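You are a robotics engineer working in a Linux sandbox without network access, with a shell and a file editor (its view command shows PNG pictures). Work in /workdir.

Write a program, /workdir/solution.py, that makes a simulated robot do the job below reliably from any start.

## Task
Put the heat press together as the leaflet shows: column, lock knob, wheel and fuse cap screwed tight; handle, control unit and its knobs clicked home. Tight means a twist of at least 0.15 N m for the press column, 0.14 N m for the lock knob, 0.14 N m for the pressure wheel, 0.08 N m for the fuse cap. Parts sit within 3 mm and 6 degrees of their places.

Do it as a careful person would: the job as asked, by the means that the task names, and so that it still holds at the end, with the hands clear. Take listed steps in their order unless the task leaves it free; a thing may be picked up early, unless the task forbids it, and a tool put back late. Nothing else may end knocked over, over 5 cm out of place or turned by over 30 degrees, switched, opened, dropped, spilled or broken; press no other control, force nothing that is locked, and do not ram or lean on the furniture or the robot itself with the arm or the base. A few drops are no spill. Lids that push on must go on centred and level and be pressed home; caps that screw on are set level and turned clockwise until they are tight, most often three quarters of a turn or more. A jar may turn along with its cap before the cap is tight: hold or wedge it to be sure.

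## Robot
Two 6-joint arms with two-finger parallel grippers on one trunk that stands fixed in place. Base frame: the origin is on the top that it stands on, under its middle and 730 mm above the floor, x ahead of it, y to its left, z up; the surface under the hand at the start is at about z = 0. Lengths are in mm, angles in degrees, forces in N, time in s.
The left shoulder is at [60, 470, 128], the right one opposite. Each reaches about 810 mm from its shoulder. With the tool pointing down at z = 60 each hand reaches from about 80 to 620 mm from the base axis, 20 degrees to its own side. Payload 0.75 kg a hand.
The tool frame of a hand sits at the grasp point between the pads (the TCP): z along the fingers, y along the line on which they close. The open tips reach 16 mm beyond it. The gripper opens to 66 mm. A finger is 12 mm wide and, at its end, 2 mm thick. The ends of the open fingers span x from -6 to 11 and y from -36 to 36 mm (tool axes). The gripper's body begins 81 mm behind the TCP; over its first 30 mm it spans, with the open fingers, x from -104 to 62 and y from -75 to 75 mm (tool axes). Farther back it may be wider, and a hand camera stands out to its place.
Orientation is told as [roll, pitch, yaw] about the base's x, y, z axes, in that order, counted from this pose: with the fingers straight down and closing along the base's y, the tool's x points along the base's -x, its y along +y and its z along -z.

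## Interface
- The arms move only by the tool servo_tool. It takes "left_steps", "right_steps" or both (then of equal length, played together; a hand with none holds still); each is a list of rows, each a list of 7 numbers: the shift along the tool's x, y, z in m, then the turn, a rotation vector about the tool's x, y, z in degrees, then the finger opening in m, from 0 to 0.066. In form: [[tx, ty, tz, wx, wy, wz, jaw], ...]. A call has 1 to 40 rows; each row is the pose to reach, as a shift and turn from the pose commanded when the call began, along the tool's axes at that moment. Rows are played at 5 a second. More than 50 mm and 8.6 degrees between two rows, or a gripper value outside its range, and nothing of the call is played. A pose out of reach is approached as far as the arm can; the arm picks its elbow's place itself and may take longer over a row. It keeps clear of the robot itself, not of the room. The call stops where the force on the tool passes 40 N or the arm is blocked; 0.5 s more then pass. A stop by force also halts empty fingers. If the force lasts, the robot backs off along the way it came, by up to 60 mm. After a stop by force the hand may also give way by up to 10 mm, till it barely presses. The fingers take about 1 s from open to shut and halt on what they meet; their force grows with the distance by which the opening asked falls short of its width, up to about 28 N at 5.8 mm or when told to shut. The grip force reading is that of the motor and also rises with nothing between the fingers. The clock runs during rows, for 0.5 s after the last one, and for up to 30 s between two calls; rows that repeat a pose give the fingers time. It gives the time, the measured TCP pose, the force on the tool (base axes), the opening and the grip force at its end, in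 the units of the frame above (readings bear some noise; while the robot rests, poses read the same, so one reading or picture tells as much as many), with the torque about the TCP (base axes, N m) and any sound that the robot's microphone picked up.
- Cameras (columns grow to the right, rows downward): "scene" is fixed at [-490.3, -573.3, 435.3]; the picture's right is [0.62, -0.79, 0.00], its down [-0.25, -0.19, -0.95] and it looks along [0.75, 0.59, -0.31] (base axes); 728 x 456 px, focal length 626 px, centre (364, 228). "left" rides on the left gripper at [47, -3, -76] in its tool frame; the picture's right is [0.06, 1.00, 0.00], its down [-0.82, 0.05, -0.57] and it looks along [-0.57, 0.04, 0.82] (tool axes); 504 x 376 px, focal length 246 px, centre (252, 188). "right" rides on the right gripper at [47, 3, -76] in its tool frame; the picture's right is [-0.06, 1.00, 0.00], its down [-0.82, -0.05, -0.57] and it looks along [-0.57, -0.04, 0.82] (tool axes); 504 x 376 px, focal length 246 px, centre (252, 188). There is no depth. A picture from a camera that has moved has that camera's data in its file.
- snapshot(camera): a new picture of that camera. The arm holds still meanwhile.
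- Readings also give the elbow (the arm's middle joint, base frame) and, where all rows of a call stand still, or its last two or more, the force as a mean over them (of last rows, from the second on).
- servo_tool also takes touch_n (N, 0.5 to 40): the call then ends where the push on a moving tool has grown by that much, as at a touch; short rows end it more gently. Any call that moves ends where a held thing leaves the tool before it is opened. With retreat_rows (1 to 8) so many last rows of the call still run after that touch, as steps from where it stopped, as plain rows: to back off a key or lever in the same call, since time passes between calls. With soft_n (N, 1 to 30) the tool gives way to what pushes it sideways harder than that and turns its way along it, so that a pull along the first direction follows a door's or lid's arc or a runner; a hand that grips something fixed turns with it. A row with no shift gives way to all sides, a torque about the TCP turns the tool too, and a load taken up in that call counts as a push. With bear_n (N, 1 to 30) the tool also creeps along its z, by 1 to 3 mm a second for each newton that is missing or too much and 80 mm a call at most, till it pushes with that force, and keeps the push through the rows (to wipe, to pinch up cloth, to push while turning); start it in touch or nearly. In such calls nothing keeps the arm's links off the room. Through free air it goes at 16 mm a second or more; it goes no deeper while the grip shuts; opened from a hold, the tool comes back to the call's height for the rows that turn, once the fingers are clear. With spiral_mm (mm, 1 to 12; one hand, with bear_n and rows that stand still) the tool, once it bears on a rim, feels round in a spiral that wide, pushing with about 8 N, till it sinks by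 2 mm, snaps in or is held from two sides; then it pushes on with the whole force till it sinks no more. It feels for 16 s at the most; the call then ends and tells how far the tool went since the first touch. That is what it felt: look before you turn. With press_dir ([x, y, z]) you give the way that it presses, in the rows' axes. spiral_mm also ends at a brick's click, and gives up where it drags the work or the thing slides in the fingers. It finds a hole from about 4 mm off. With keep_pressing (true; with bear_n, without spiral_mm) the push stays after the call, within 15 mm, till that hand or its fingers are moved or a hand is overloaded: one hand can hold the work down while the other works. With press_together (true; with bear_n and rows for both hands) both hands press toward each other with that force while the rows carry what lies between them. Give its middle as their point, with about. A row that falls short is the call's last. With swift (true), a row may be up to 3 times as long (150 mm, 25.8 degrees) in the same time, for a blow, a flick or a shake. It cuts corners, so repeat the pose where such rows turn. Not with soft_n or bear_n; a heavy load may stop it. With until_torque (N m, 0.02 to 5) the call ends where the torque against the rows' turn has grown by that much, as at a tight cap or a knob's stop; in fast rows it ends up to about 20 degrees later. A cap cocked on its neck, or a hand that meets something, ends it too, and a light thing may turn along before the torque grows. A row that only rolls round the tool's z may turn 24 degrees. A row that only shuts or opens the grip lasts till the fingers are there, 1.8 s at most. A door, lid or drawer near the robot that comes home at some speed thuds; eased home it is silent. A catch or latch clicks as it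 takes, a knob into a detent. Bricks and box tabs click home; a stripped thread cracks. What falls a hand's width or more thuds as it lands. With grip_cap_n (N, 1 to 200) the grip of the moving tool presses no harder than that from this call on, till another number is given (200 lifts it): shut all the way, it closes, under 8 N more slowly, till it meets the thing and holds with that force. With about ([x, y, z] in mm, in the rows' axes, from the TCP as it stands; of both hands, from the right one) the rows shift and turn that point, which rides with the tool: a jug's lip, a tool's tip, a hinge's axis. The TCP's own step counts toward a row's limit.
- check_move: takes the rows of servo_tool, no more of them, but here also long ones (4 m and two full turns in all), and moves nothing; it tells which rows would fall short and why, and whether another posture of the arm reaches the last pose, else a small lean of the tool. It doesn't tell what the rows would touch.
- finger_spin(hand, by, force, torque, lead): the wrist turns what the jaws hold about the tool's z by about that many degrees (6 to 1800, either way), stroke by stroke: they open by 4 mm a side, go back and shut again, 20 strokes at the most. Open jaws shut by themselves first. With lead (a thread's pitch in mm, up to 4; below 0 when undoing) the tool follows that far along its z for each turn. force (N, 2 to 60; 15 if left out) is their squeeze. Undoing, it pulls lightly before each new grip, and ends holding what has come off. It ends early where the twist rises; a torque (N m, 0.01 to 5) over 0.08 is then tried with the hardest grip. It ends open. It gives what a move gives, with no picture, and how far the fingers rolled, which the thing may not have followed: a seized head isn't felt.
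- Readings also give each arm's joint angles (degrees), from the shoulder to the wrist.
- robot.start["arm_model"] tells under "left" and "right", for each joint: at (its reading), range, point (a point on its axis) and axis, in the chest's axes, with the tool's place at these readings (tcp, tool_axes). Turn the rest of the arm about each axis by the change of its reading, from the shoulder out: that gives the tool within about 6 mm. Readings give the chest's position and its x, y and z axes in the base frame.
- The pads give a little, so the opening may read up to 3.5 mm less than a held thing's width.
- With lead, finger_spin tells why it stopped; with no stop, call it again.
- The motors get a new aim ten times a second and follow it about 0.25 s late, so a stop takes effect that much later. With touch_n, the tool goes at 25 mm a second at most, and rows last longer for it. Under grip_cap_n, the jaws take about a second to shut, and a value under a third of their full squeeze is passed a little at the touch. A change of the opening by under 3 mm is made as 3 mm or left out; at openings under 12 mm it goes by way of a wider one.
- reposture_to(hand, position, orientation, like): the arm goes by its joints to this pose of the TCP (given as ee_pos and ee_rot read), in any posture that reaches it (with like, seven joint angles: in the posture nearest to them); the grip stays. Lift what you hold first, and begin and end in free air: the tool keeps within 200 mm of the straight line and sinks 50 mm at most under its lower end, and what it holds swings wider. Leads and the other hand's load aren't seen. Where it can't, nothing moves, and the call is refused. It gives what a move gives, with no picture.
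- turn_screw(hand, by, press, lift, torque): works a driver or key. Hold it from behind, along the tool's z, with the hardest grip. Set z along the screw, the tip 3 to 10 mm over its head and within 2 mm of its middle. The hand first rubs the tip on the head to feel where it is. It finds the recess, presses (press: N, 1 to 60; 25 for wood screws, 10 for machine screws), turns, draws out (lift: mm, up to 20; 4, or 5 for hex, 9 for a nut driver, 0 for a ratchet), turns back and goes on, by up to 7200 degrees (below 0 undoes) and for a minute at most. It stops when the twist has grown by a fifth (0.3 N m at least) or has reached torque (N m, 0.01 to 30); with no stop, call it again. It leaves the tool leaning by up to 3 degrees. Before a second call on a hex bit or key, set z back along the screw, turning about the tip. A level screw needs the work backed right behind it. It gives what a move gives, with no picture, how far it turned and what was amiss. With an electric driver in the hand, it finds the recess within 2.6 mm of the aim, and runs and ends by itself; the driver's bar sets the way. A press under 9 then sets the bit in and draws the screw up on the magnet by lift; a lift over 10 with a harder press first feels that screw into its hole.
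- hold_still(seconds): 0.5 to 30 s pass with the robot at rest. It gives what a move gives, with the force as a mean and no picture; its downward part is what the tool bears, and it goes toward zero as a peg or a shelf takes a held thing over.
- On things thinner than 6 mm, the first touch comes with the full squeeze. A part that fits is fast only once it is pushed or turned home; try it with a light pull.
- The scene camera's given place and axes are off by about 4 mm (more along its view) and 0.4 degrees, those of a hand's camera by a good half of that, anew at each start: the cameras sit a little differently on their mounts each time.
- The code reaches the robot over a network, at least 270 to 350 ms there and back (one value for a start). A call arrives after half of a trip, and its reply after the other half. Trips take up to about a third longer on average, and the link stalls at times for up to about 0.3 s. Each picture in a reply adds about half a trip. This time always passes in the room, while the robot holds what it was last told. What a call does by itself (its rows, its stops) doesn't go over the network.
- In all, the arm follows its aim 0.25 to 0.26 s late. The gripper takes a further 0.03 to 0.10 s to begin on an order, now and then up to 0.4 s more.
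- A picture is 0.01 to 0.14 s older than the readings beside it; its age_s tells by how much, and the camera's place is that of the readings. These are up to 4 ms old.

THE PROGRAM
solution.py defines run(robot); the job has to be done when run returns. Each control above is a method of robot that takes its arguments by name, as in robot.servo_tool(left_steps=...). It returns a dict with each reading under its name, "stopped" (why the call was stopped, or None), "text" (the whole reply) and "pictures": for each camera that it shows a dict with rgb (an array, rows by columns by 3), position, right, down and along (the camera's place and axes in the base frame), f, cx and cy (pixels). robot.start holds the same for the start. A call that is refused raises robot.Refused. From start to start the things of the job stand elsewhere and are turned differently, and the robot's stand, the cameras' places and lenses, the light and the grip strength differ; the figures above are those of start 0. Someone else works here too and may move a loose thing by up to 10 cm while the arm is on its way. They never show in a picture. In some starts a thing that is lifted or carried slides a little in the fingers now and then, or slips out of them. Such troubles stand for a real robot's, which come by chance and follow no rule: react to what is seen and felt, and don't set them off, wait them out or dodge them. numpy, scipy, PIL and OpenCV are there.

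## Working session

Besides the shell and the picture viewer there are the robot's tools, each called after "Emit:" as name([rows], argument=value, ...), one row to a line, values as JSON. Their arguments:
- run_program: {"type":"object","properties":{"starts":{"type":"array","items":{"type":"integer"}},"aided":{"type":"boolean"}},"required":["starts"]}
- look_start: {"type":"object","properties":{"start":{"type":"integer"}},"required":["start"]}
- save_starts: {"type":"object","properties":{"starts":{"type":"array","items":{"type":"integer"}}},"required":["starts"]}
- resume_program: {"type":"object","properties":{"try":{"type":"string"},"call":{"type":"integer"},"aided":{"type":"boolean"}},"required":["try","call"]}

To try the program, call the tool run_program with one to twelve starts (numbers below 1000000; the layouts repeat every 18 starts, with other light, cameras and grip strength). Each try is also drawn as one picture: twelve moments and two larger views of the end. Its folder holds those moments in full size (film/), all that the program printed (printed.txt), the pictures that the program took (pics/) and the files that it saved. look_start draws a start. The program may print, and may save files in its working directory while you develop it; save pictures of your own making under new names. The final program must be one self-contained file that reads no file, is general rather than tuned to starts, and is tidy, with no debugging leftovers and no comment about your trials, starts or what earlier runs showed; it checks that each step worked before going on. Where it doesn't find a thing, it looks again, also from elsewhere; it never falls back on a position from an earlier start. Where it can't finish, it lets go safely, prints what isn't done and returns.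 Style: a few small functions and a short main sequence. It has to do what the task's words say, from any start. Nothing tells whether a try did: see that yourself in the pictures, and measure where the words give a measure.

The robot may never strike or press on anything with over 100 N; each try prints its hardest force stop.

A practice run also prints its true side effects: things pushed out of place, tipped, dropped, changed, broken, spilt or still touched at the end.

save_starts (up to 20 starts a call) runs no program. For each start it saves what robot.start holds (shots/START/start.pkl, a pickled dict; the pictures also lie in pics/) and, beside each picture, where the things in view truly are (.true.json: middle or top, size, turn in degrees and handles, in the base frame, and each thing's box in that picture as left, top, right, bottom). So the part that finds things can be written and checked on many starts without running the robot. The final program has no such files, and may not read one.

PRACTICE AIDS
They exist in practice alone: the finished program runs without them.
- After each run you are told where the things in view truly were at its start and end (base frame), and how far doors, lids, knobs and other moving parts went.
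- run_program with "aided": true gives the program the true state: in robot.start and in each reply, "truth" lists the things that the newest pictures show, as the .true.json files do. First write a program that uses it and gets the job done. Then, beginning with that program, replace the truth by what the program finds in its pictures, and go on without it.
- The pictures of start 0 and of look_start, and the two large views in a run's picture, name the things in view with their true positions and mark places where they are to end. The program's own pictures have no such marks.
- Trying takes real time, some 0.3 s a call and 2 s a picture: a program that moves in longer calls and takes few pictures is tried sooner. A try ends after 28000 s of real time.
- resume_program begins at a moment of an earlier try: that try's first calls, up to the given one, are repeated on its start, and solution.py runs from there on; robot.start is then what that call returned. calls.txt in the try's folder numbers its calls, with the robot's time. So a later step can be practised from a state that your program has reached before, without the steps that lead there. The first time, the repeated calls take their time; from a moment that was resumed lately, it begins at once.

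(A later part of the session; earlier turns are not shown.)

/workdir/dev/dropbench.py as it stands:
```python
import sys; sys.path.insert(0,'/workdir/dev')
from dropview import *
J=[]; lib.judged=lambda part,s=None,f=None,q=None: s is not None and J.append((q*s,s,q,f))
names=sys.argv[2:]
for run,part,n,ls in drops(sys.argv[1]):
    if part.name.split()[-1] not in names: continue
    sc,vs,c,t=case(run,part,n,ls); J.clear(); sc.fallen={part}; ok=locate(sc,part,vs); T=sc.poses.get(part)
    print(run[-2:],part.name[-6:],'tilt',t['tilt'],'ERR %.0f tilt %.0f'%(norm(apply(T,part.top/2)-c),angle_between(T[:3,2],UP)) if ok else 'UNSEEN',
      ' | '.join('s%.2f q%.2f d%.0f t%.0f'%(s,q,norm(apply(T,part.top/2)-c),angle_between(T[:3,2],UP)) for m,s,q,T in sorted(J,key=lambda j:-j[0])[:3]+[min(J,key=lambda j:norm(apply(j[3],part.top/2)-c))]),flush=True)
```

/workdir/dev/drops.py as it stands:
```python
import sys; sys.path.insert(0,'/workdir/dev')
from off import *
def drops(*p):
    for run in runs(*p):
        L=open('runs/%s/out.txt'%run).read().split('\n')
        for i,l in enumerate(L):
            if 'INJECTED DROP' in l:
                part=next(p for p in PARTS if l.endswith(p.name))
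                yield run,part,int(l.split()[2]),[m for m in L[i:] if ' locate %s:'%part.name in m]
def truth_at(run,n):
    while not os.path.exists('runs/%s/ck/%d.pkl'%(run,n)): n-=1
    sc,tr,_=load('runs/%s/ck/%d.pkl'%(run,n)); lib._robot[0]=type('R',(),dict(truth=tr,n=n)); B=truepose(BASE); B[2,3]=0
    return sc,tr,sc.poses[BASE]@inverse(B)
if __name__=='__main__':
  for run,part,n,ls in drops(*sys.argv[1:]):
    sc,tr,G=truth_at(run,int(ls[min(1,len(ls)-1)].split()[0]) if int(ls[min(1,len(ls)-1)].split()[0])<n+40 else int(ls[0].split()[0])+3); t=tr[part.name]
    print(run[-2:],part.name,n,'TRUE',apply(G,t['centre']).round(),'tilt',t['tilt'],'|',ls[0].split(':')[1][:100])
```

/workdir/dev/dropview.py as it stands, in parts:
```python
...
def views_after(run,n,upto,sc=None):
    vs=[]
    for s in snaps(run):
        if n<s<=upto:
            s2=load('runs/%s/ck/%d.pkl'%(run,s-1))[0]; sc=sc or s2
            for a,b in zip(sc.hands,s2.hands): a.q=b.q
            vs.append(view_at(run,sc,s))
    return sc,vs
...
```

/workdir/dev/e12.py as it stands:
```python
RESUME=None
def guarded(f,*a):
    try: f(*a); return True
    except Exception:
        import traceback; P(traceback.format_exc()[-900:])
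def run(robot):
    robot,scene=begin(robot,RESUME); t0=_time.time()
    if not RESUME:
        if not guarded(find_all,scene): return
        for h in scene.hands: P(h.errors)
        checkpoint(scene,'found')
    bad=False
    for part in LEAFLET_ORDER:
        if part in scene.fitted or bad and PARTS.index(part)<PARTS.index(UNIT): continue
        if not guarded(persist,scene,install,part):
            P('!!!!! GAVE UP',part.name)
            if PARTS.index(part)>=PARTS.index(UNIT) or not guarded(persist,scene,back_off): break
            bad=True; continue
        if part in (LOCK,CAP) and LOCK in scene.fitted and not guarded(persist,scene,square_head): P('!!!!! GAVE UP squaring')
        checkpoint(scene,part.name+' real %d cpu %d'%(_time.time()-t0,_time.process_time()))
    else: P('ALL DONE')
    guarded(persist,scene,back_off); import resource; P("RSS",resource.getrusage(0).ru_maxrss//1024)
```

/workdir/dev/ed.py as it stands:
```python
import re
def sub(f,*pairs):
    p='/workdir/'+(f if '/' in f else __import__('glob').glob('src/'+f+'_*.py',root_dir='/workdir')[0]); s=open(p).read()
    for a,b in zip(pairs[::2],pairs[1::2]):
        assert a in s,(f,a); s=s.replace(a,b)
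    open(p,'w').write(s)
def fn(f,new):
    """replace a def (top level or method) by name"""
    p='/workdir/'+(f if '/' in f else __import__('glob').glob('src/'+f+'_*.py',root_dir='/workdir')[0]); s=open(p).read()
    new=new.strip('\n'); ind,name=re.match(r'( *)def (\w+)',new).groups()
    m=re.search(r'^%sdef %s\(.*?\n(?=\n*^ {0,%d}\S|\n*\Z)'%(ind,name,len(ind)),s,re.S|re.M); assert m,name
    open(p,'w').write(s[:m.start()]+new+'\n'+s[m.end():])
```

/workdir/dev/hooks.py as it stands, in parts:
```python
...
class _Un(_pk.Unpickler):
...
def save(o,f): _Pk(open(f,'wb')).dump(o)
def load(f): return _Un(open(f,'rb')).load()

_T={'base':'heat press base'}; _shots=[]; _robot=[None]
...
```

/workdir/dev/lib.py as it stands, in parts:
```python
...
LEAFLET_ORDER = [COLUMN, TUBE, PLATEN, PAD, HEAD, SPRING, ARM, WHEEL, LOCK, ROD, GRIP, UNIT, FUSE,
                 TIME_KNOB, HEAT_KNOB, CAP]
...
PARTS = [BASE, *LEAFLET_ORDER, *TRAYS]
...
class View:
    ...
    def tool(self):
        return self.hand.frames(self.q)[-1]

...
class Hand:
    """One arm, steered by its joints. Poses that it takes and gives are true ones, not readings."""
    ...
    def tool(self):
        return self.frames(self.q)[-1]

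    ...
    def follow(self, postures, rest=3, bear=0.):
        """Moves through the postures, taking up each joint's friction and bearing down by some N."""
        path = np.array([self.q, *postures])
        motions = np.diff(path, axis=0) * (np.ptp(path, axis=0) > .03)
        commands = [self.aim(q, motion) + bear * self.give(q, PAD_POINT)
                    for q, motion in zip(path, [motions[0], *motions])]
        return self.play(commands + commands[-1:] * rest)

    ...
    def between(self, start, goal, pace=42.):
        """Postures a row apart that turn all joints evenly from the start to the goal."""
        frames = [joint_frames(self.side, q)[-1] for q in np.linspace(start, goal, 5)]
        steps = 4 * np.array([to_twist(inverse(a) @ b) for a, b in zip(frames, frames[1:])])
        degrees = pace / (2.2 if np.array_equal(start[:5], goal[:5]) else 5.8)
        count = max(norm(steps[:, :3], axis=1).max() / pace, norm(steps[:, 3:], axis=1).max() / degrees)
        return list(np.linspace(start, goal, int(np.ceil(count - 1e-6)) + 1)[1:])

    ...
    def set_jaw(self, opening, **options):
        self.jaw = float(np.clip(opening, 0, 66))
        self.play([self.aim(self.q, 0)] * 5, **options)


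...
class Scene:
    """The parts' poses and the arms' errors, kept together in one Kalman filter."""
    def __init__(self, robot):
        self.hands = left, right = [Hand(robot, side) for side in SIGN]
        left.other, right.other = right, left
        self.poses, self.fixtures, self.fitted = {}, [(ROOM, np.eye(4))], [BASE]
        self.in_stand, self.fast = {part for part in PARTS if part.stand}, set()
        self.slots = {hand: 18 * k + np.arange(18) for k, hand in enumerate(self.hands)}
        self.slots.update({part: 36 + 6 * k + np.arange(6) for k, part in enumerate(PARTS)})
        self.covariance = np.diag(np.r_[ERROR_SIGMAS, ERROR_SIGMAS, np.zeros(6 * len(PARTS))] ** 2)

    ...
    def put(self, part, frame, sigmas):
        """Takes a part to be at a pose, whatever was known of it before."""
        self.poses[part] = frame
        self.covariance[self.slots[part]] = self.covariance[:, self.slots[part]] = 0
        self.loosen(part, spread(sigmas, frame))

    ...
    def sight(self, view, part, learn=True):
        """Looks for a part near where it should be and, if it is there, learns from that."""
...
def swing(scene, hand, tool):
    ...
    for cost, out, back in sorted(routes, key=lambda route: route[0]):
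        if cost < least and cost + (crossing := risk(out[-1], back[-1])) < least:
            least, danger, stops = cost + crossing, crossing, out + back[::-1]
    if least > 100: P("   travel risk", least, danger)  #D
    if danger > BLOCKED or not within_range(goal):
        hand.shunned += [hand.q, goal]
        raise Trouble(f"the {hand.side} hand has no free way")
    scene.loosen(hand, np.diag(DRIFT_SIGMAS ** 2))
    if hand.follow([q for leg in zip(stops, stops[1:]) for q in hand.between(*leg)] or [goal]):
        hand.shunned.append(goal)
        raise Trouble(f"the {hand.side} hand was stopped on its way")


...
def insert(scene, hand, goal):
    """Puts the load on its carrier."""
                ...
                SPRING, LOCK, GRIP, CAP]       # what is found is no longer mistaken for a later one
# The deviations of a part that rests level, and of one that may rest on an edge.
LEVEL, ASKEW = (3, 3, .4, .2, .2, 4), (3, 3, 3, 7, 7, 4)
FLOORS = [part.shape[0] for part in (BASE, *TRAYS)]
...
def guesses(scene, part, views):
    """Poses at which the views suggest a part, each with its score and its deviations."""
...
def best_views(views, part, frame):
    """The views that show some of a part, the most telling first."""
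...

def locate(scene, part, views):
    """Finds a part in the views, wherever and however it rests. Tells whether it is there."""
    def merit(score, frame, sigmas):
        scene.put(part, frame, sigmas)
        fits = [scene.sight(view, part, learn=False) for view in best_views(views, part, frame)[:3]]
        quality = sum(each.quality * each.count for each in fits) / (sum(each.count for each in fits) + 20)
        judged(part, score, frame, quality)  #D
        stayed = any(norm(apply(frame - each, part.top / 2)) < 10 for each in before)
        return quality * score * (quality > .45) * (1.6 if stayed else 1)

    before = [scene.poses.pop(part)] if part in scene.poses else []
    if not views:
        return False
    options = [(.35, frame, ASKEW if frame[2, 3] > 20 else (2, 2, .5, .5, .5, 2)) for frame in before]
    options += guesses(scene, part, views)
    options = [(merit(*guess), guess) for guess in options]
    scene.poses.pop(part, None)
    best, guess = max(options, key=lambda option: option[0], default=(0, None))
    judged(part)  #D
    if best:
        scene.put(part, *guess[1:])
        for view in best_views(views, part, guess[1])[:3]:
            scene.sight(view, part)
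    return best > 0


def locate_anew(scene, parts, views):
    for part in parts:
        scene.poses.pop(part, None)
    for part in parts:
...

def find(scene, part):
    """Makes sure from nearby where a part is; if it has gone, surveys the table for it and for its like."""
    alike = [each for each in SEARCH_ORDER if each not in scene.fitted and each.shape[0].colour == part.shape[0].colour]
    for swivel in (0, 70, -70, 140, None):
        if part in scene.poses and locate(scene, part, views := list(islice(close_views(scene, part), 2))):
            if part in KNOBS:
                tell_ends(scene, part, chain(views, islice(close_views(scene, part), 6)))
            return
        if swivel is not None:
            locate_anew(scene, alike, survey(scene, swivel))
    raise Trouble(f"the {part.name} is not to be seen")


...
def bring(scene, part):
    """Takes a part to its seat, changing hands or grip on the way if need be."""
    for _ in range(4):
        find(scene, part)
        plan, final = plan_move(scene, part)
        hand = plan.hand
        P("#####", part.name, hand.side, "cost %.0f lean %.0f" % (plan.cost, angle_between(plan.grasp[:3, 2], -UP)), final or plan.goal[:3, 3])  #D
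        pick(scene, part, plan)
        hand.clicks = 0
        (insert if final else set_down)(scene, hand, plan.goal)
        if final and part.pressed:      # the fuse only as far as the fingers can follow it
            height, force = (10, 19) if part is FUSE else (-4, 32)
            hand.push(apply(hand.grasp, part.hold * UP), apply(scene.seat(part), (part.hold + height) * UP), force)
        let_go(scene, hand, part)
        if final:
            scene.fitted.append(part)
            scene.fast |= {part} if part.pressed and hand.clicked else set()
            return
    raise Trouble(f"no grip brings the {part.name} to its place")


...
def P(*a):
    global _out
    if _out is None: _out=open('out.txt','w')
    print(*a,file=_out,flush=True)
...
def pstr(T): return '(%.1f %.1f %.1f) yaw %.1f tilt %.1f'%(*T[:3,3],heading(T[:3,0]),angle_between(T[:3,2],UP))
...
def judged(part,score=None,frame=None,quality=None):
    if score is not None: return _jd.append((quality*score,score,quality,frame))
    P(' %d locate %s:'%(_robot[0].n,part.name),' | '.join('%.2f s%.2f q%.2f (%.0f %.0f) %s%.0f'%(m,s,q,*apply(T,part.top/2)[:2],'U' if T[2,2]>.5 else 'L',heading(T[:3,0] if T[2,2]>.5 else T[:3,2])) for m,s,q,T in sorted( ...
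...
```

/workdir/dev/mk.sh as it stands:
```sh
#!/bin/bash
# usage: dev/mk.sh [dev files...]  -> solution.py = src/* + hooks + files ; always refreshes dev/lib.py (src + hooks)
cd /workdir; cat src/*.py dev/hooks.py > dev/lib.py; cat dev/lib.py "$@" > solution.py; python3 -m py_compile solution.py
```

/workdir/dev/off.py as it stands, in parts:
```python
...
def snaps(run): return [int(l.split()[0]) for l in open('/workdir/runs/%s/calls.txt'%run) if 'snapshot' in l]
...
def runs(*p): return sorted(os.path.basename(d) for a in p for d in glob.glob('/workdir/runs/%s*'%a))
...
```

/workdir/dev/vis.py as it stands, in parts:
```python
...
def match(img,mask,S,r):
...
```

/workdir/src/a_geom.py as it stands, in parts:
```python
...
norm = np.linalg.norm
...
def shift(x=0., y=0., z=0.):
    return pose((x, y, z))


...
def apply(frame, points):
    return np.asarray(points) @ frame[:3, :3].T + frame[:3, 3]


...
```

View /workdir/view/m.png

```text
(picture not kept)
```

```bash
cd /workdir; sed -n 1,251p src/e_hand.py
```

```text
# ---------------------------------------------------------------- the hands

PAD_POINT = np.array([4., 0., 9.])      # where the fingers hold a part, in the tool's frame
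FINGERTIP = np.array([6., 0., 15.])
# An arm's errors: six joint offsets, then the twists of its shoulder and of its camera's mount.
ERROR_SIGMAS = np.array([.6, .6, .6, 3, 2, 3, 4, 4, 3, .6, .6, .3, 1.8, 1.8, 3.2, .2, .2, .2])
DRIFT_SIGMAS = np.r_[np.zeros(6), .4, .4, .15, np.zeros(9)]     # from one posture to the next
# By how much friction keeps each joint behind its command.
JOINT_LAG = np.array([.15, .4, .2, .2, .26, .25])
LAG_BY_SAG = np.array([0, .5, .5, .3, .1, 0])
JOINT_GIVE = np.array([1.33, .216, .252, 2.7, 1.55, 5.5])       # degrees for a N m


class Trouble(Exception):
    """A step did not go as planned."""


def picture_pose(picture):
    u, _, v = np.linalg.svd(np.column_stack([picture[k] for k in ("right", "down", "along")]))
    return pose(picture["position"], u @ v)


class Hand:
    """One arm, steered by its joints. Poses that it takes and gives are true ones, not readings."""

    def __init__(self, robot, side):
        self.robot, self.side, self.jaw, self.command = robot, side, 66., None
        self.errors, self.clicks, self.shunned = np.zeros(18), 0, []
        self.other = self.load = self.grasp = self.source = None
        self.given_mount = inverse(read_pose(robot.start, side)) \
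            @ picture_pose(robot.start["pictures"][side])
        self.read(robot.start)

    @property
    def mount(self):
        return self.given_mount @ from_twist(self.errors[12:])

    @property
    def footing(self):
        return pose(SHOULDER[self.side]) @ from_twist(self.errors[6:12]) @ pose(-SHOULDER[self.side])

    @property
    def tool(self):
        return self.frames(self.q)[-1]

    @property
    def clicked(self):
        return self.clicks > 0

    def grips(self, part, grasp):
        return -4 < self.width - part.span(grasp) < 1.5

    def frames(self, q):
        return self.footing @ joint_frames(self.side, q + self.errors[:6])

    def posture(self, tool):
        return joint_angles(self.side, inverse(self.footing) @ tool) - self.errors[:6]

    def error_jacobian(self, q, frame):
        """The twist of a frame that rides on the camera, for a unit of each of the arm's errors."""
        frames, sign, zero = self.frames(q), SIGN[self.side], np.zeros((3, 3))
        camera = frames[-1] @ self.mount
        joints = [sign * frames[k, :3, 2] if k in (0, 3, 5) else frames[k, :3, 1] for k in range(6)]
        axes = np.vstack([joints, zero, np.eye(3), zero, camera[:3, :3].T])
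        pivots = np.vstack([frames[:6, :3, 3], [frames[0, :3, 3]] * 6, [camera[:3, 3]] * 6])
        slides = np.vstack([zero, zero, np.eye(3), zero, camera[:3, :3].T, zero])
        slides += np.cross(axes, frame[:3, 3] - pivots) * RAD
        return np.c_[slides @ frame[:3, :3], axes @ frame[:3, :3]].T

    def read(self, reply):
        self.q = joint_angles(self.side, read_pose(reply, self.side))
        self.width, self.angles = reply[self.side + "_width"], list(reply[self.side + "_joint angles"])
        self.force = np.array(reply[self.side + "_wrist_force"])
        self.torque = np.array(reply[self.side + "_torque"])
        self.listen(reply)

    def listen(self, reply):
        sounds = reply["text"].partition("heard:")[2].partition("\n")[0]
        self.clicks += sounds.count("snap") - sounds.count("pop")

    def call(self, control, **arguments):
        try:
            reply = control(**arguments)
        except self.robot.Refused as refusal:
            raise Trouble(f"a move of the {self.side} hand was refused") from refusal
        self.read(reply)
        return reply

    def look(self):
        reply = self.robot.snapshot(camera=self.side)
        self.listen(reply)
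        return View(self, reply["pictures"][self.side])

    def levers(self, q, point):
        """How far a point of the tool moves for a degree of each joint."""
        frame = pose(apply(self.frames(q)[-1], point))
        return self.error_jacobian(q, frame)[:3, :6].T

    def give(self, q, point):
        """How far the joints give under a newton that pulls a point of the tool down."""
        return -JOINT_GIVE * self.levers(q, point)[:, 2] / RAD / 1000

    def aim(self, q, motion):
        """The command under which the joints come to rest at q, moving in the given directions."""
        upper, fore = np.sin((q[1] + UPPER_ARM_BEND) * RAD), np.sin((q[1] + q[2]) * RAD)
        sag = np.array([0, 1.1 * upper + .65 * fore, .42 * fore, 0, 0, 0])
        if self.load:
            sag += self.load.weight * self.give(q, PAD_POINT)
        return q - sag + (JOINT_LAG + LAG_BY_SAG * np.abs(sag)) * np.sign(motion)

    def take_command(self):
        """Makes the commanded pose known by commanding the present one anew."""
        command = self.aim(self.q, 0)
        tool = joint_frames(self.side, command)[-1]
        angles = Rotation.from_matrix((tool @ TOOL_DOWN)[:3, :3]).as_euler("xyz", degrees=True)
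        self.call(self.robot.reposture_to, hand=self.side, position=tool[:3, 3].tolist(),
                  orientation=angles.tolist(), like=self.angles)
        self.command = command

    def steps(self, rows, jaw):
        """Joint commands as the robot takes them: as steps of the tool from the last command."""
        back = inverse(joint_frames(self.side, self.command)[-1])
        twists = [to_twist(back @ joint_frames(self.side, q)[-1]) for q in rows]
        for before, twist in zip(twists, twists[1:]):       # a turn counts on beyond half a circle
            twist[3:] -= 360 * unit(twist[3:]) * (norm(twist[3:] - before[3:]) > 180)
        return {self.side + "_steps": [np.r_[t[:3] / 1000, t[3:], jaw / 1000].tolist() for t in twists]}

    def allows(self, tools, jaw):
        """Whether the robot would let the hand go to these poses, near as they are to its own body."""
        if self.command is None:
            self.take_command()
        rows = [self.posture(tool) for tool in tools]
        rows = self.between(self.command, rows[0], 150) + rows[1:]
        return "fall short" not in self.robot.check_move(**self.steps(rows, jaw))["text"]

    def play(self, commands, **options):
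        """Plays joint commands, split into rows that are short enough. Tells why it stopped."""
        if self.command is None:
            self.take_command()
        rows = [self.command]
        for command in commands:
            rows += self.between(rows[-1], command, 48) or [command]
        for first in range(1, len(rows), 40):
            batch = rows[first:first + 40]
            reply = self.call(self.robot.servo_tool, **self.steps(batch, self.jaw), **options)
            if reply["stopped"] or "out of reach" in reply["text"]:
                self.other.command = None       # a stop resets the commands of both arms
                self.take_command()
                return reply["stopped"] or "out of reach"
            self.command = batch[-1]
        played(self, rows)  #D
        return None

    def follow(self, postures, rest=3, bear=0.):
        """Moves through the postures, taking up each joint's friction and bearing down by some N."""
        path = np.array([self.q, *postures])
        motions = np.diff(path, axis=0) * (np.ptp(path, axis=0) > .03)
        commands = [self.aim(q, motion) + bear * self.give(q, PAD_POINT)
                    for q, motion in zip(path, [motions[0], *motions])]
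        return self.play(commands + commands[-1:] * rest)

    def line(self, tool, pace=10.):
        """Moves the tool in a straight line, by pace mm a row."""
        start = self.tool
        twist = to_twist(inverse(start) @ tool)
        count = int(max(norm(twist[:3]) / pace, norm(twist[3:]) / 7)) + 1
        return self.follow([self.posture(start @ from_twist(twist * k / count))
                            for k in range(1, count + 1)])

    def between(self, start, goal, pace=42.):
        """Postures a row apart that turn all joints evenly from the start to the goal."""
        frames = [joint_frames(self.side, q)[-1] for q in np.linspace(start, goal, 5)]
        steps = 4 * np.array([to_twist(inverse(a) @ b) for a, b in zip(frames, frames[1:])])
        degrees = pace / (2.2 if np.array_equal(start[:5], goal[:5]) else 5.8)
        count = max(norm(steps[:, :3], axis=1).max() / pace, norm(steps[:, 3:], axis=1).max() / degrees)
        return list(np.linspace(start, goal, int(np.ceil(count - 1e-6)) + 1)[1:])

    def lowered(self, q, depth):
        """The posture in which the shoulder alone has taken the tool down by so much."""
        return q - np.eye(6)[1] * depth / self.levers(q, PAD_POINT)[1, 2]

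    def dip(self, depth):
        """Lowers the tool by the shoulder alone, with 10 N at most; the other joints stay as they are."""
        goal, most = self.lowered(self.q, depth), 10 * self.give(self.q, PAD_POINT)[1]
        self.follow(np.linspace(self.q, goal, 3 + int(abs(depth) / 2))[1:], rest=2)
        for _ in range(3):
            short = (goal - self.q)[1] * np.sign(depth)
            more = min(short, most - (self.command - self.aim(self.q, depth))[1] * np.sign(depth))
            if more > .12:
                self.play([self.command + np.eye(6)[1] * more * np.sign(depth)] * 3)

    def settle(self, target, point, tolerance):
        """Nudges the wrist till a dip would bring a point of the tool down on the target."""
        for _ in range(8):
            levers = self.levers(self.q, point)
            slant = (np.eye(3) - np.outer(UP, levers[1] / levers[1, 2]))[:, :2]
            levers, miss = levers @ slant, (apply(self.tool, point) - target) @ slant
            settling(miss, _, tolerance)  #D
            if norm(miss) < tolerance:
                return
            if norm(miss) > 3:
                self.line(shift(*-miss) @ self.tool)
                continue
            eager = levers * np.array([.002, 0, .002, 1, 1, 0])[:, None]
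            motion = eager @ np.linalg.solve(levers.T @ eager + .01 * np.eye(2), -miss)
            motion *= np.abs(motion) * norm(levers, axis=1) > .15
            goal = self.q + motion
            if self.play([self.aim(goal, motion)] * 4 + [self.aim(goal, 0)]):
                return

    def hover(self, tool, height, point, tolerance):
        """Goes to where a dip by about the height will bring the tool to this pose."""
        with suppress(Trouble):     # the commanded pose drifts a little from call to call
            self.take_command()
        above = self.frames(self.lowered(self.posture(tool), -height))[-1]
        miss = apply(above, point) - apply(self.tool, point)
        if max(norm(miss[:2]) / 3, abs(miss[2]) / 3, norm(rotation_vector(inverse(above) @ self.tool))) > 1:
            self.line(above, pace=5)
        if (sunk := (above - self.tool)[2, 3]) > 3:
            self.dip(-sunk)
        self.settle(apply(tool, point), point, tolerance)

    def seek(self):
        """Feels round in a spiral, bearing down lightly, and follows the load into any hole that it finds."""
        self.take_command()
        self.play([self.command] * 10, bear_n=2, spiral_mm=5, press_dir=(-self.tool[2, :3]).tolist())
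        self.take_command()

    def push(self, point, bottom, most):
        """Presses a point of the tool straight down, as hard as it takes, till it snaps or is at the bottom."""
        start, force = self.tool, -4 * UP
        miss = apply(start, point) - bottom
        while miss[2] > 0 and -force[2] <= most and not self.clicked:
            q = self.posture(pose(bottom + miss[2] * UP - apply(start, point)) @ start)
            levers = self.levers(q, point)
            give = JOINT_GIVE[:, None] * levers / RAD / 1000
            goal = self.aim(q, -give[:, 2].round(3)) + give @ force
            if self.play([*np.linspace(self.command, goal, 4)[1:], goal, goal]):
                break
            before, miss = miss[2], apply(self.tool, point) - bottom
            P("   push", force, self.force, miss)  #D
            aside = .92 * force[:2] - .6 * np.linalg.solve((levers.T @ give)[:2, :2], miss[:2])
            limit = 4 - .6 * force[2] * norm(start[:2, 2])      # a leaning wrist gives way sideways
            force = np.r_[np.clip(aside, -limit, limit), force[2] - 3 * (before - miss[2] < .7)]
        self.play(np.linspace(self.command, self.aim(self.q, 0), 5)[1:])

    def set_jaw(self, opening, **options):
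        self.jaw = float(np.clip(opening, 0, 66))
        self.play([self.aim(self.q, 0)] * 5, **options)
```

```bash
cd /workdir; python3 - <<'E'
import glob,re,collections
Q=collections.defaultdict(list); S=collections.defaultdict(list)
for f in sorted(glob.glob('runs/04[46]*/out.txt')):
    last=None
    for l in open(f):
        m=re.match(r' (\d+) locate (.*?): \S+ s(\S+) q(\S+) \(.*?\) (\w)',l)
        if m:
            last=m
            if int(m[1])<60: S[m[2]].append(int(100*float(m[4])))
        if l.startswith('#####') and last: Q[last[2]+' '+last[5]].append(int(100*float(last[4])))
for k,v in Q.items(): print(k,sorted(v)[:8],max(v),'| survey',sorted(S[k[:-2]])[:5])
E
```

```text
press column U [75, 77, 78, 79, 79, 80, 80, 81] 85 | survey [72, 74, 74, 75, 76]
spacer tube U [72, 72, 73, 74, 75, 75, 76, 76] 84 | survey [69, 70, 71, 73, 74]
lower platen U [78, 78, 80, 80, 81, 81, 81, 81] 92 | survey [79, 80, 81, 82, 83]
silicone pad U [85, 92, 92, 92, 92, 92, 92, 92] 93 | survey [81, 84, 88, 88, 88]
heater head U [83, 87, 87, 87, 87, 88, 88, 89] 91 | survey [76, 79, 81, 81, 84]
coil spring U [50, 56, 61, 66, 66, 67, 69, 70] 100 | survey [51, 51, 52, 60, 61]
press arm U [40, 48, 54, 73, 84, 84, 85, 86] 93 | survey [79, 82, 83, 84, 85]
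pressure wheel U [74, 76, 77, 78, 79, 80, 80, 81] 86 | survey [63, 70, 70, 71, 73]
lock knob U [54, 56, 56, 57, 59, 61, 64, 65] 83 | survey [39, 63, 67, 68, 68]
handle rod U [69, 70, 70, 75, 75, 75, 77, 78] 85 | survey [67, 68, 68, 70, 73]
handle grip L [64, 65, 65, 66, 66, 69, 71, 72] 88 | survey [66, 71, 75, 75, 78]
control unit U [77, 80, 80, 82, 82, 83, 85, 85] 95 | survey [82, 83, 84, 85, 85]
fuse U [61, 61, 62, 69, 70, 71, 72, 73] 82 | survey [56, 59, 61, 67, 68]
time knob U [70, 70, 71, 72, 72, 72, 73, 73] 80 | survey [57, 59, 64, 65, 67]
heat knob U [71, 72, 74, 74, 75, 75, 75, 75] 80 | survey [56, 59, 61, 62, 63]
fuse cap U [70, 73, 73, 74, 74, 75, 75, 75] 79 | survey [54, 57, 57, 57, 60]
spacer tube L [77] 77 | survey [69, 70, 71, 73, 74]
```

```bash
cd /workdir; python3 - <<'E'
import sys; sys.path.insert(0,'dev')
from ed import *
sub('i','''# The deviations of a part that rests level, and of one that may rest on an edge.
LEVEL, ASKEW = (3, 3, .4, .2, .2, 4), (3, 3, 3, 7, 7, 4)''','''# The deviations of a part that rests level, of one that may rest on an edge, and of one seen propped up.
LEVEL, ASKEW, PROPPED = (3, 3, .4, .2, .2, 4), (3, 3, 3, 7, 7, 4), (2, 2, 2, 2, 2, 2)''',
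'''def locate(scene, part, views):''','''def propped_guesses(scene, part, views, options):
    """The best guesses over again, fitted at any height and tilt, for a part that rests on other things."""
    for (score, frame, _), height in product(sorted(options, key=lambda option: -option[0])[:6], (7, 20)):
        scene.put(part, shift(z=height) @ frame, (5, 5, 5, 9, 9, 5))
        for view in best_views(views, part, frame)[:2]:
            if (result := scene.sight(view, part, learn=False)).good:
                yield score, result.pose, PROPPED


def locate(scene, part, views):''')
fn('i','''
def locate(scene, part, views):
    """Finds a part in the views, wherever and however it rests. Tells whether it is there."""
    def rated(score, frame, sigmas):
        scene.put(part, frame, sigmas)
        fits = [scene.sight(view, part, learn=False) for view in best_views(views, part, frame)[:3]]
        quality = sum(each.quality * each.count for each in fits) / (sum(each.count for each in fits) + 20)
        quality -= .15 * (sigmas is PROPPED)
        judged(part, score, frame, quality)  #D
        stayed = any(norm(apply(frame - each, part.top / 2)) < 10 for each in before)
        return quality * score * (quality > .45) * (1.6 if stayed else 1), quality, frame, sigmas

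    before = [scene.poses.pop(part)] if part in scene.poses else []
    if not views:
        return False
    options = [(.35, frame, ASKEW if frame[2, 3] > 20 else (2, 2, .5, .5, .5, 2)) for frame in before]
    options += guesses(scene, part, views)
    best = max(starmap(rated, options), key=itemgetter(0), default=(0, 0))
    if best[1] < .7 and part in LEAFLET_ORDER:
        best = max([best, *starmap(rated, propped_guesses(scene, part, views, options))], key=itemgetter(0))
    scene.poses.pop(part, None)
    judged(part)  #D
    if best[0]:
        if best[3] is PROPPED: P("   PROPPED", pstr(best[2]))  #D
        scene.put(part, *best[2:])
        for view in best_views(views, part, best[2])[:3]:
            scene.sight(view, part)
    return best[0] > 0
''')
E
sed -n 1,25p src/a_geom.py
```

```text
"""Puts the heat press together in the order of its leaflet.

Lengths are in mm and angles in degrees; a pose is a 4 x 4 matrix. Every part is found in the
hand cameras' pictures by fitting its outline, and the same fits correct the arms' readings.
"""
from contextlib import suppress
from dataclasses import dataclass, field
from functools import cache, partial
from itertools import chain, groupby, islice, product

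import cv2
import numpy as np
from scipy.spatial.transform import Rotation

# ---------------------------------------------------------------- poses

RAD = np.pi / 180
UP = np.array([0., 0., 1.])
norm = np.linalg.norm


def rotation(vector):
    return cv2.Rodrigues(np.asarray(vector, float) * RAD)[0]
```

```bash
cd /workdir; python3 - <<'E'
import sys; sys.path.insert(0,'dev')
from ed import *
sub('a','from itertools import chain, groupby, islice, product\n','from itertools import chain, groupby, islice, product, starmap\nfrom operator import itemgetter\n')
E
dev/mk.sh dev/e12.py
cat > dev/locbench.py <<'E'
import sys,time; sys.path.insert(0,'/workdir/dev')
from dropview import *
J=[]; lib.judged=lambda part,s=None,f=None,q=None: s is not None and J.append((q*s,s,q,f))
M=[]; lib.P=lambda *a:M.append(' '.join(map(str,a)))
for run in runs(*sys.argv[1:]):
    last=None
    for l in open('runs/%s/out.txt'%run):
        m=re.match(r' (\d+) locate (.*?): \S+ s(\S+) q(\S+) \(.*?\) (\w)',l)
        if m: last=m
        if l.startswith('#####') and last and float(last[4])<.7:
            part=next(p for p in PARTS if p.name==last[2]); n=int(last[1]); S=[s for s in snaps(run) if s<=n]
            sc,vs=views_after(run,S[-3],n)
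            sc.fixtures=[(next((p.stand for p in PARTS if p.stand and np.array_equal(p.stand[0].corners,s[0].corners)),s),f) for s,f in sc.fixtures]
            J.clear(); M.clear(); t0=time.time(); ok=locate(sc,part,vs)
            print(run[-2:],part.name,last[4],ok,M and pstr(sc.poses[part]),' '.join('q%.2f'%j[2] for j in J[:2]),'..',' '.join('q%.2f'%j[2] for j in sorted(J[2:],key=lambda j:-j[2])[:2]),'%.0fs'%(time.time()-t0),flush=True)
E
(python3 dev/locbench.py 044 > /tmp/d1.txt 2>&1 &); python3 dev/locbench.py 046 > /tmp/d2.txt 2>&1; sleep 20; cat /tmp/d1.txt /tmp/d2.txt | sort -k2,3
```

```text
54 coil spring 0.61 True [] q0.76 q0.76 .. q0.49 1s
56 coil spring 0.69 True [] q0.89 q0.88 .. q0.42 1s
59 coil spring 0.50 True [] q0.69 q0.62 .. q0.56 q0.54 2s
63 coil spring 0.67 True [] q0.83 q0.81 .. q0.45 1s
65 coil spring 0.66 True [] q0.84 q0.82 .. q0.47 1s
68 coil spring 0.66 True [] q0.70 q0.83 .. q0.46 1s
71 coil spring 0.56 True [] q0.69 q0.69 .. q0.69 q0.67 2s
70 fuse 0.61 True [] q0.61 q0.61 .. q0.56 q0.55 2s
88 fuse 0.61 True [] q0.62 q0.61 .. q0.59 q0.58 2s
71 fuse 0.62 True [] q0.57 q0.62 .. q0.40 q0.40 2s
65 fuse 0.69 True [] q0.68 q0.68 .. q0.60 q0.60 2s
55 handle grip 0.66 True [] q0.65 q0.03 .. q0.65 q0.57 4s
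59 handle grip 0.65 True [] q0.66 q0.26 .. q0.65 q0.54 4s
61 handle grip 0.69 True [] q0.71 q0.29 .. q0.69 q0.59 4s
69 handle grip 0.64 True [] q0.68 q0.36 .. q0.63 q0.62 4s
81 handle grip 0.65 True [] q0.66 q0.00 .. q0.65 q0.61 4s
88 handle grip 0.66 True [] q0.66 q0.00 .. q0.67 q0.56 4s
88 handle rod 0.69 True [] q0.70 q0.69 .. q0.59 q0.59 2s
54 lock knob 0.64 True [] q0.63 q0.64 .. q0.58 q0.56 4s
55 lock knob 0.59 True [] q0.72 q0.59 .. q0.59 q0.58 3s
56 lock knob 0.54 True [] q0.52 q0.54 .. q0.45 q0.45 3s
58 lock knob 0.66 True [] q0.66 q0.66 .. q0.53 q0.53 4s
61 lock knob 0.58 True [] q0.59 q0.58 .. q0.54 q0.53 3s
62 lock knob 0.56 True [] q0.52 q0.60 .. q0.47 q0.46 3s
64 lock knob 0.68 True [] q0.69 q0.68 .. q0.55 q0.55 3s
66 lock knob 0.61 True (235.4 -267.3 3.2) yaw -0.3 tilt 11.6 q0.71 q0.60 .. q0.61 q0.61 3s
67 lock knob 0.68 True [] q0.67 q0.68 .. q0.57 q0.56 3s
68 lock knob 0.57 True [] q0.57 q0.80 .. q0.33 q0.29 1s
71 lock knob 0.68 True [] q0.64 q0.68 .. q0.59 q0.56 3s
88 lock knob 0.65 True [] q0.64 q0.65 .. q0.53 q0.51 3s
57 press arm 0.40 True (467.7 418.4 15.1) yaw -103.3 tilt 3.2 q0.47 q0.38 .. q0.75 q0.75 13s
57 press arm 0.48 True (472.7 419.9 9.3) yaw -103.4 tilt 11.2 q0.43 q0.47 .. q0.72 q0.72 13s
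57 press arm 0.54 True (467.3 418.4 14.2) yaw 76.6 tilt 3.5 q0.58 q0.56 .. q0.75 q0.75 12s
```

```bash
cd /workdir; grep 'lock knob' runs/046_start66/out.txt | head -14 | cut -c1-160; python3 - <<'E'
import sys; sys.path.insert(0,'dev')
from ed import *
sub('i','part.top / 2)) < 10 for each in before)','part.top / 2)) < 6 + part.size[0] / 4 for each in before)')
E
dev/mk.sh dev/e12.py; python3 dev/locbench.py 046_start57 046_start66; ls runs/046_start66/o | grep knob | head -8
```

```text
 49 locate lock knob: 0.83 s1.08 q0.77 (232 -270) U0 | 0.32 s0.58 q0.54 (232 -274) L72 | 0.27 s0.58 q0.45 (232 -274) L-108
 49 see lock knob q0.97 n29 d[ 0.6  0.4 -1.4 -0.  -0.  -0.1]
 49 see lock knob q0.97 n28 d[ 0.2  0.3 -2.3  0.  -0.  -0.1]
 49 see lock knob q0.91 n22 d[-1.2  6.8  6.3 -0.   0.   0.3]
 701 locate lock knob: 0.68 s1.12 q0.61 (234 -270) U0 | 0.25 s0.35 q0.71 (233 -270) U-0 | 0.18 s0.56 q0.32 (238 -272) L-12
 701 see lock knob q0.71 n54 d[-0.3 -0.3 -2.6  0.  -0.   0.1]
 701 see lock knob q0.68 n58 d[-0.6  0.3 -1.5  0.  -0.  -0.1]
##### lock knob right cost 2 lean 0 True
 703 see lock knob q0.70 n70 d[-0.5 -0.1 -0.1  0.  -0.  -0.2]
 709 see lock knob q0.68 n107 d[-0.  -0.   0.5 -0.  -0.   0.1]
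 712 load lock knob q0.72 n74 d[ 0.3 -0.1  0.1  0.  -0.5 -0. ]
 714 load lock knob q0.79 n57 d[-0.7  0.1  0.7  0.   0.8  0. ]
 723 see lock knob q0.92 n60 d[-0.6 -0.2 -0.5  0.   0.1 -0. ]
 725 see lock knob q0.95 n59 d[ 0.1  0.1 -0.3 -0.1  0.2  0. ]
57 press arm 0.40 True (467.5 418.2 15.8) yaw 76.7 tilt 3.3 q0.47 q0.38 .. q0.75 q0.75 14s
57 press arm 0.48 True (467.1 417.9 14.9) yaw 76.7 tilt 3.4 q0.43 q0.47 .. q0.72 q0.72 13s
57 press arm 0.54 True (467.3 418.4 14.2) yaw 76.6 tilt 3.5 q0.58 q0.56 .. q0.75 q0.75 12s
66 lock knob 0.61 True (235.4 -267.3 3.2) yaw -0.3 tilt 11.6 q0.71 q0.60 .. q0.61 q0.61 3s
0049_see_knob.jpg
0701_see_knob.jpg
0703_see_knob.jpg
0709_see_knob.jpg
0712_load_knob.jpg
0714_load_knob.jpg
0723_see_knob.jpg
0725_see_knob.jpg
```

```bash
cd /workdir; python3 - <<'E'
import sys; sys.path.insert(0,'dev')
from ed import *
sub('i','''        quality = sum(each.quality * each.count for each in fits) / (sum(each.count for each in fits) + 20)
        quality -= .15 * (sigmas is PROPPED)
''','''        count = sum(each.count for each in fits) + 20
        quality = sum(each.quality * each.count for each in fits) / count - (sigmas is PROPPED) * 2.7 / np.sqrt(count)
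''')
E
dev/mk.sh dev/e12.py; (python3 dev/locbench.py 046_start57 046_start66 046_start61 044_start56 > /tmp/d1.txt &) ; python3 dev/dropbench.py 045 column rod fuse knob cap spring grip tube platen head unit | cut -c1-130; cat /tmp/d1.txt
```

```text
36 column tilt 100 ERR 118 tilt 90 s0.45 q0.31 d87 t0 | s0.35 q0.29 d94 t0 | s0.38 q0.25 d254 t0 | s0.45 q0.31 d87 t0
36 fuse tilt 90 ERR 3 tilt 90 s0.53 q0.45 d3 t90 | s0.56 q0.18 d103 t0 | s0.35 q0.26 d32 t0 | s0.53 q0.45 d3 t90
36 se cap tilt 0 ERR 2 tilt 0 s0.80 q0.77 d2 t0 | s0.48 q0.42 d8 t90 | s0.48 q0.42 d8 t90 | s0.80 q0.77 d2 t0
37 le rod tilt 90 ERR 2 tilt 90 s0.54 q0.74 d2 t90 | s0.40 q0.33 d125 t90 | s0.43 q0.25 d56 t0 | s0.54 q0.74 d2 t90
37 fuse tilt 0 ERR 2 tilt 0 s0.45 q0.46 d2 t0 | s0.35 q0.53 d12 t0 | s0.47 q0.21 d29 t90 | s0.45 q0.46 d2 t0
38 column tilt 0 ERR 3 tilt 0 s0.35 q0.80 d16 t0 | s0.45 q0.24 d21 t0 | s0.35 q0.24 d43 t0 | s0.35 q0.80 d16 t0
38 l unit tilt 0 ERR 3 tilt 0 s0.36 q0.87 d3 t0 | s0.36 q0.49 d3 t0 | s0.24 q0.49 d9 t90 | s0.36 q0.87 d3 t0
38 t knob tilt 0 ERR 1 tilt 0 s1.50 q0.71 d1 t0 | s0.79 q0.32 d4 t90 | s0.79 q0.28 d4 t90 | s1.50 q0.71 d1 t0
39 r tube tilt 0 ERR 3 tilt 0 s1.46 q0.74 d4 t0 | s0.34 q0.25 d28 t90 | s0.35 q0.05 d40 t0 | s1.46 q0.74 d4 t0
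39 platen tilt 0 ERR 3 tilt 0 s0.30 q0.89 d3 t0 | s0.21 q0.33 d142 t90 | s0.21 q0.32 d142 t90 | s0.30 q0.89 d3 t0
39 r head tilt 0 ERR 2 tilt 0 s1.19 q0.89 d3 t0 | s0.35 q0.30 d39 t0 | s0.32 q0.28 d45 t90 | s1.19 q0.89 d3 t0
39 spring tilt 0 ERR 4 tilt 5 s0.86 q0.70 d3 t0 | s0.49 q0.44 d2 t90 | s0.35 q0.00 d48 t1 | s0.49 q0.44 d2 t90
39 k knob tilt 180 ERR 4 tilt 0 s0.58 q0.68 d7 t0 | s0.58 q0.44 d4 t4 | s0.49 q0.48 d10 t90 | s0.58 q0.44 d4 t4
39 fuse tilt 90 ERR 3 tilt 90 s0.58 q0.45 d3 t90 | s0.64 q0.27 d141 t0 | s0.35 q0.32 d72 t0 | s0.58 q0.45 d3 t90
40 column tilt 90 ERR 133 tilt 98 s0.38 q0.59 d134 t90 | s0.39 q0.55 d7 t90 | s0.35 q0.60 d110 t90 | s0.39 q0.27 d4 t95
40 fuse tilt 0 ERR 2 tilt 0 s0.72 q0.59 d1 t0 | s0.72 q0.23 d8 t6 | s0.64 q0.24 d96 t0 | s0.72 q0.59 d1 t0
40 se cap tilt 0 ERR 1 tilt 0 s1.11 q0.75 d2 t0 | s0.59 q0.41 d7 t90 | s0.59 q0.41 d7 t90 | s1.11 q0.75 d2 t0
41 le rod tilt 90 ERR 3 tilt 90 s0.62 q0.68 d1 t90 | s0.62 q0.44 d5 t92 | s0.62 q0.44 d5 t93 | s0.62 q0.68 d1 t90
41 fuse tilt 0 ERR 120 tilt 90 s0.57 q0.62 d114 t90 | s0.35 q0.65 d7 t0 | s0.57 q0.31 d117 t89 | s0.35 q0.65 d7 t0
42 column tilt 90 ERR 10 tilt 90 s0.36 q0.46 d18 t90 | s0.36 q0.40 d18 t90 | s0.36 q0.32 d22 t91 | s0.36 q0.27 d9 t91
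42 l unit tilt 0 ERR 1 tilt 0 s0.39 q0.87 d2 t0 | s0.39 q0.52 d2 t0 | s0.21 q0.44 d5 t90 | s0.39 q0.52 d2 t0
42 t knob tilt 180 ERR 1 tilt 0 s1.40 q0.72 d3 t0 | s0.70 q0.28 d5 t90 | s0.70 q0.26 d5 t90 | s1.40 q0.72 d3 t0
43 r tube tilt 90 ERR 4 tilt 92 s0.79 q0.78 d3 t90 | s0.44 q0.14 d36 t0 | s0.45 q0.10 d39 t0 | s0.79 q0.78 d3 t90
43 platen tilt 0 ERR 2 tilt 0 s0.57 q0.86 d3 t0 | s0.25 q0.53 d55 t90 | s0.21 q0.58 d29 t90 | s0.57 q0.86 d3 t0
43 r head tilt 0 ERR 2 tilt 0 s1.23 q0.86 d3 t0 | s0.35 q0.27 d44 t0 | s0.35 q0.27 d41 t90 | s1.23 q0.86 d3 t0
43 spring tilt 90 ERR 2 tilt 90 s0.44 q0.56 d4 t90 | s0.55 q0.29 d6 t0 | s0.44 q0.24 d9 t90 | s0.44 q0.56 d4 t90
43 fuse tilt 90 ERR 1 tilt 90 s0.43 q0.59 d1 t90 | s0.35 q0.27 d51 t0 | s0.35 q0.20 d17 t0 | s0.43 q0.59 d1 t90
45 le rod tilt 90 ERR 3 tilt 89 s0.57 q0.74 d4 t90 | s0.51 q0.15 d110 t0 | s0.35 q0.19 d101 t0 | s0.57 q0.74 d4 t90
45 fuse tilt 90 ERR 1 tilt 90 s0.49 q0.76 d6 t90 | s0.35 q0.24 d40 t0 | s0.52 q0.16 d76 t0 | s0.49 q0.76 d6 t90
45 e knob tilt 0 ERR 1 tilt 0 s1.52 q0.73 d2 t0 | s0.80 q0.33 d4 t90 | s0.80 q0.31 d4 t90 | s1.52 q0.73 d2 t0
52 column tilt 0 ERR 3 tilt 0 s0.35 q0.74 d18 t0 | s0.45 q0.26 d23 t0 | s0.28 q0.25 d166 t0 | s0.35 q0.74 d18 t0
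52 fuse tilt 90 ERR 2 tilt 90 s0.55 q0.66 d3 t90 | s0.60 q0.28 d17 t0 | s0.55 q0.27 d5 t91 | s0.55 q0.66 d3 t90
56 coil spring 0.69 True [] q0.89 q0.88 .. q0.42 1s
56 lock knob 0.54 True [] q0.52 q0.54 .. q0.37 q0.37 4s
57 press arm 0.40 True (467.5 418.2 15.8) yaw 76.7 tilt 3.3 q0.47 q0.38 .. q0.77 q0.77 14s
57 press arm 0.48 True (467.1 417.9 14.9) yaw 76.7 tilt 3.4 q0.43 q0.47 .. q0.74 q0.74 14s
57 press arm 0.54 True (467.3 418.4 14.2) yaw 76.6 tilt 3.5 q0.58 q0.56 .. q0.77 q0.77 12s
61 lock knob 0.58 True [] q0.59 q0.58 .. q0.46 q0.46 3s
61 handle grip 0.69 True [] q0.71 q0.29 .. q0.69 q0.57 4s
66 lock knob 0.61 True [] q0.71 q0.60 .. q0.53 q0.53 3s
```

```bash
cd /workdir; python3 - <<'E'
import sys; sys.path.insert(0,'dev')
from ed import *
fn('i','''
def locate(scene, part, views):
    """Finds a part in the views, wherever and however it rests. Tells whether it is there."""
    def near(frame, others):
        return sum(norm(apply(frame - other, part.top / 2)) < 6 + part.size.max() / 4 for other in others)

    def rated(score, frame, sigmas):
        scene.put(part, frame, sigmas)
        fits = [scene.sight(view, part, learn=False) for view in best_views(views, part, frame)[:3]]
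        count = sum(each.count for each in fits) + 20
        quality = sum(each.quality * each.count for each in fits) / count
        quality -= (sigmas is PROPPED) * 2.7 / np.sqrt(count) + .07 * near(frame, scene.tried[part])
        judged(part, score, frame, quality)  #D
        return quality * score * (quality > .45) * (1 + .6 * near(frame, before)), quality, frame, sigmas

    before = [scene.poses.pop(part)] if part in scene.poses else []
    if not views:
        return False
    options = [(.35, frame, ASKEW if frame[2, 3] > 20 else (2, 2, .5, .5, .5, 2)) for frame in before]
    options += guesses(scene, part, views)
    best = max(starmap(rated, options), key=itemgetter(0), default=(0, 0))
    if best[1] < .7 and part in LEAFLET_ORDER:
        best = max([best, *starmap(rated, propped_guesses(scene, part, views, options))], key=itemgetter(0))
    scene.poses.pop(part, None)
    judged(part)  #D
    if best[0]:
        if best[3] is PROPPED: P("   PROPPED", pstr(best[2]))  #D
        scene.put(part, *best[2:])
        for view in best_views(views, part, best[2])[:3]:
            scene.sight(view, part)
    return best[0] > 0
''')
sub('f','''        self.slots = {hand''','''        self.tried = {part: [] for part in PARTS}       # the poses at which it was not to be had
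        self.slots = {hand''')
sub('j','''        find(scene, part)
''','''        find(scene, part)
        scene.tried[part].append(scene.poses[part])
''','''        hand.clicks = 0
''','''        hand.clicks, scene.tried[part] = 0, []
''')
sub('g','''    if hand.follow([q for leg in zip(stops, stops[1:]) for q in hand.between(*leg)] or [goal]):
        hand.shunned.append(goal)
''','''    if stop := hand.follow([q for leg in zip(stops, stops[1:]) for q in hand.between(*leg)] or [goal]):
        if "left the tool" not in stop:
            hand.shunned.append(goal)
''')
sub('dev/hooks.py','''def load(f): return _Un(open(f,'rb')).load()''','''def load(f): return _Un(open(f,'rb')).load()
Scene.tried={part:[] for part in PARTS}''')
E
cat > dev/e19.py <<'E'

# dev experiment: opens the fingers once early in the carry of chosen parts, to practise the recovery
_start=int(_os.getcwd().split('start')[-1]); _rng=np.random.default_rng(_start); _i=_start//18
_drop={p for k,p in enumerate(LEAFLET_ORDER[:11]) if (k+_i)%3==0}|{p for k,p in enumerate(LEAFLET_ORDER[11:]) if (k+_i)%5 in (0,2)}
_play,_steps=Hand.play,Hand.steps
def _opening(self,rows,jaw):
    d=_steps(self,rows,jaw)
    for r in d[self.side+'_steps'][-2:]: r[6]=.066
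    return d
def _dropping(self,commands,**o):
    if self.load in _drop and len(commands)>11:
        _drop.remove(self.load); k=min(_rng.integers(4,15),len(commands)-4); Hand.steps=_opening
        try: _play(self,commands[:k+2])
        finally: Hand.steps=_steps
        self.set_jaw(66); self.set_jaw(0); P('!!!!! TROUBLE',_robot[0].n,'row',k,'z %.0f'%(self.tool@self.grasp)[2,3],'INJECTED DROP',self.load.name)
        return 'the held thing left the tool'
    return _play(self,commands,**o)
Hand.play=_dropping
E
dev/mk.sh dev/e12.py dev/e19.py; python3 dev/locbench.py 046_start66; python3 -c "print([18*(60+i)+l for i,l in enumerate([0,1,2,4,5,8,10,11,14,16])])"
```

```text
66 lock knob 0.61 True [] q0.71 q0.60 .. q0.53 q0.53 3s
[1080, 1099, 1118, 1138, 1157, 1178, 1198, 1217, 1238, 1258]
```

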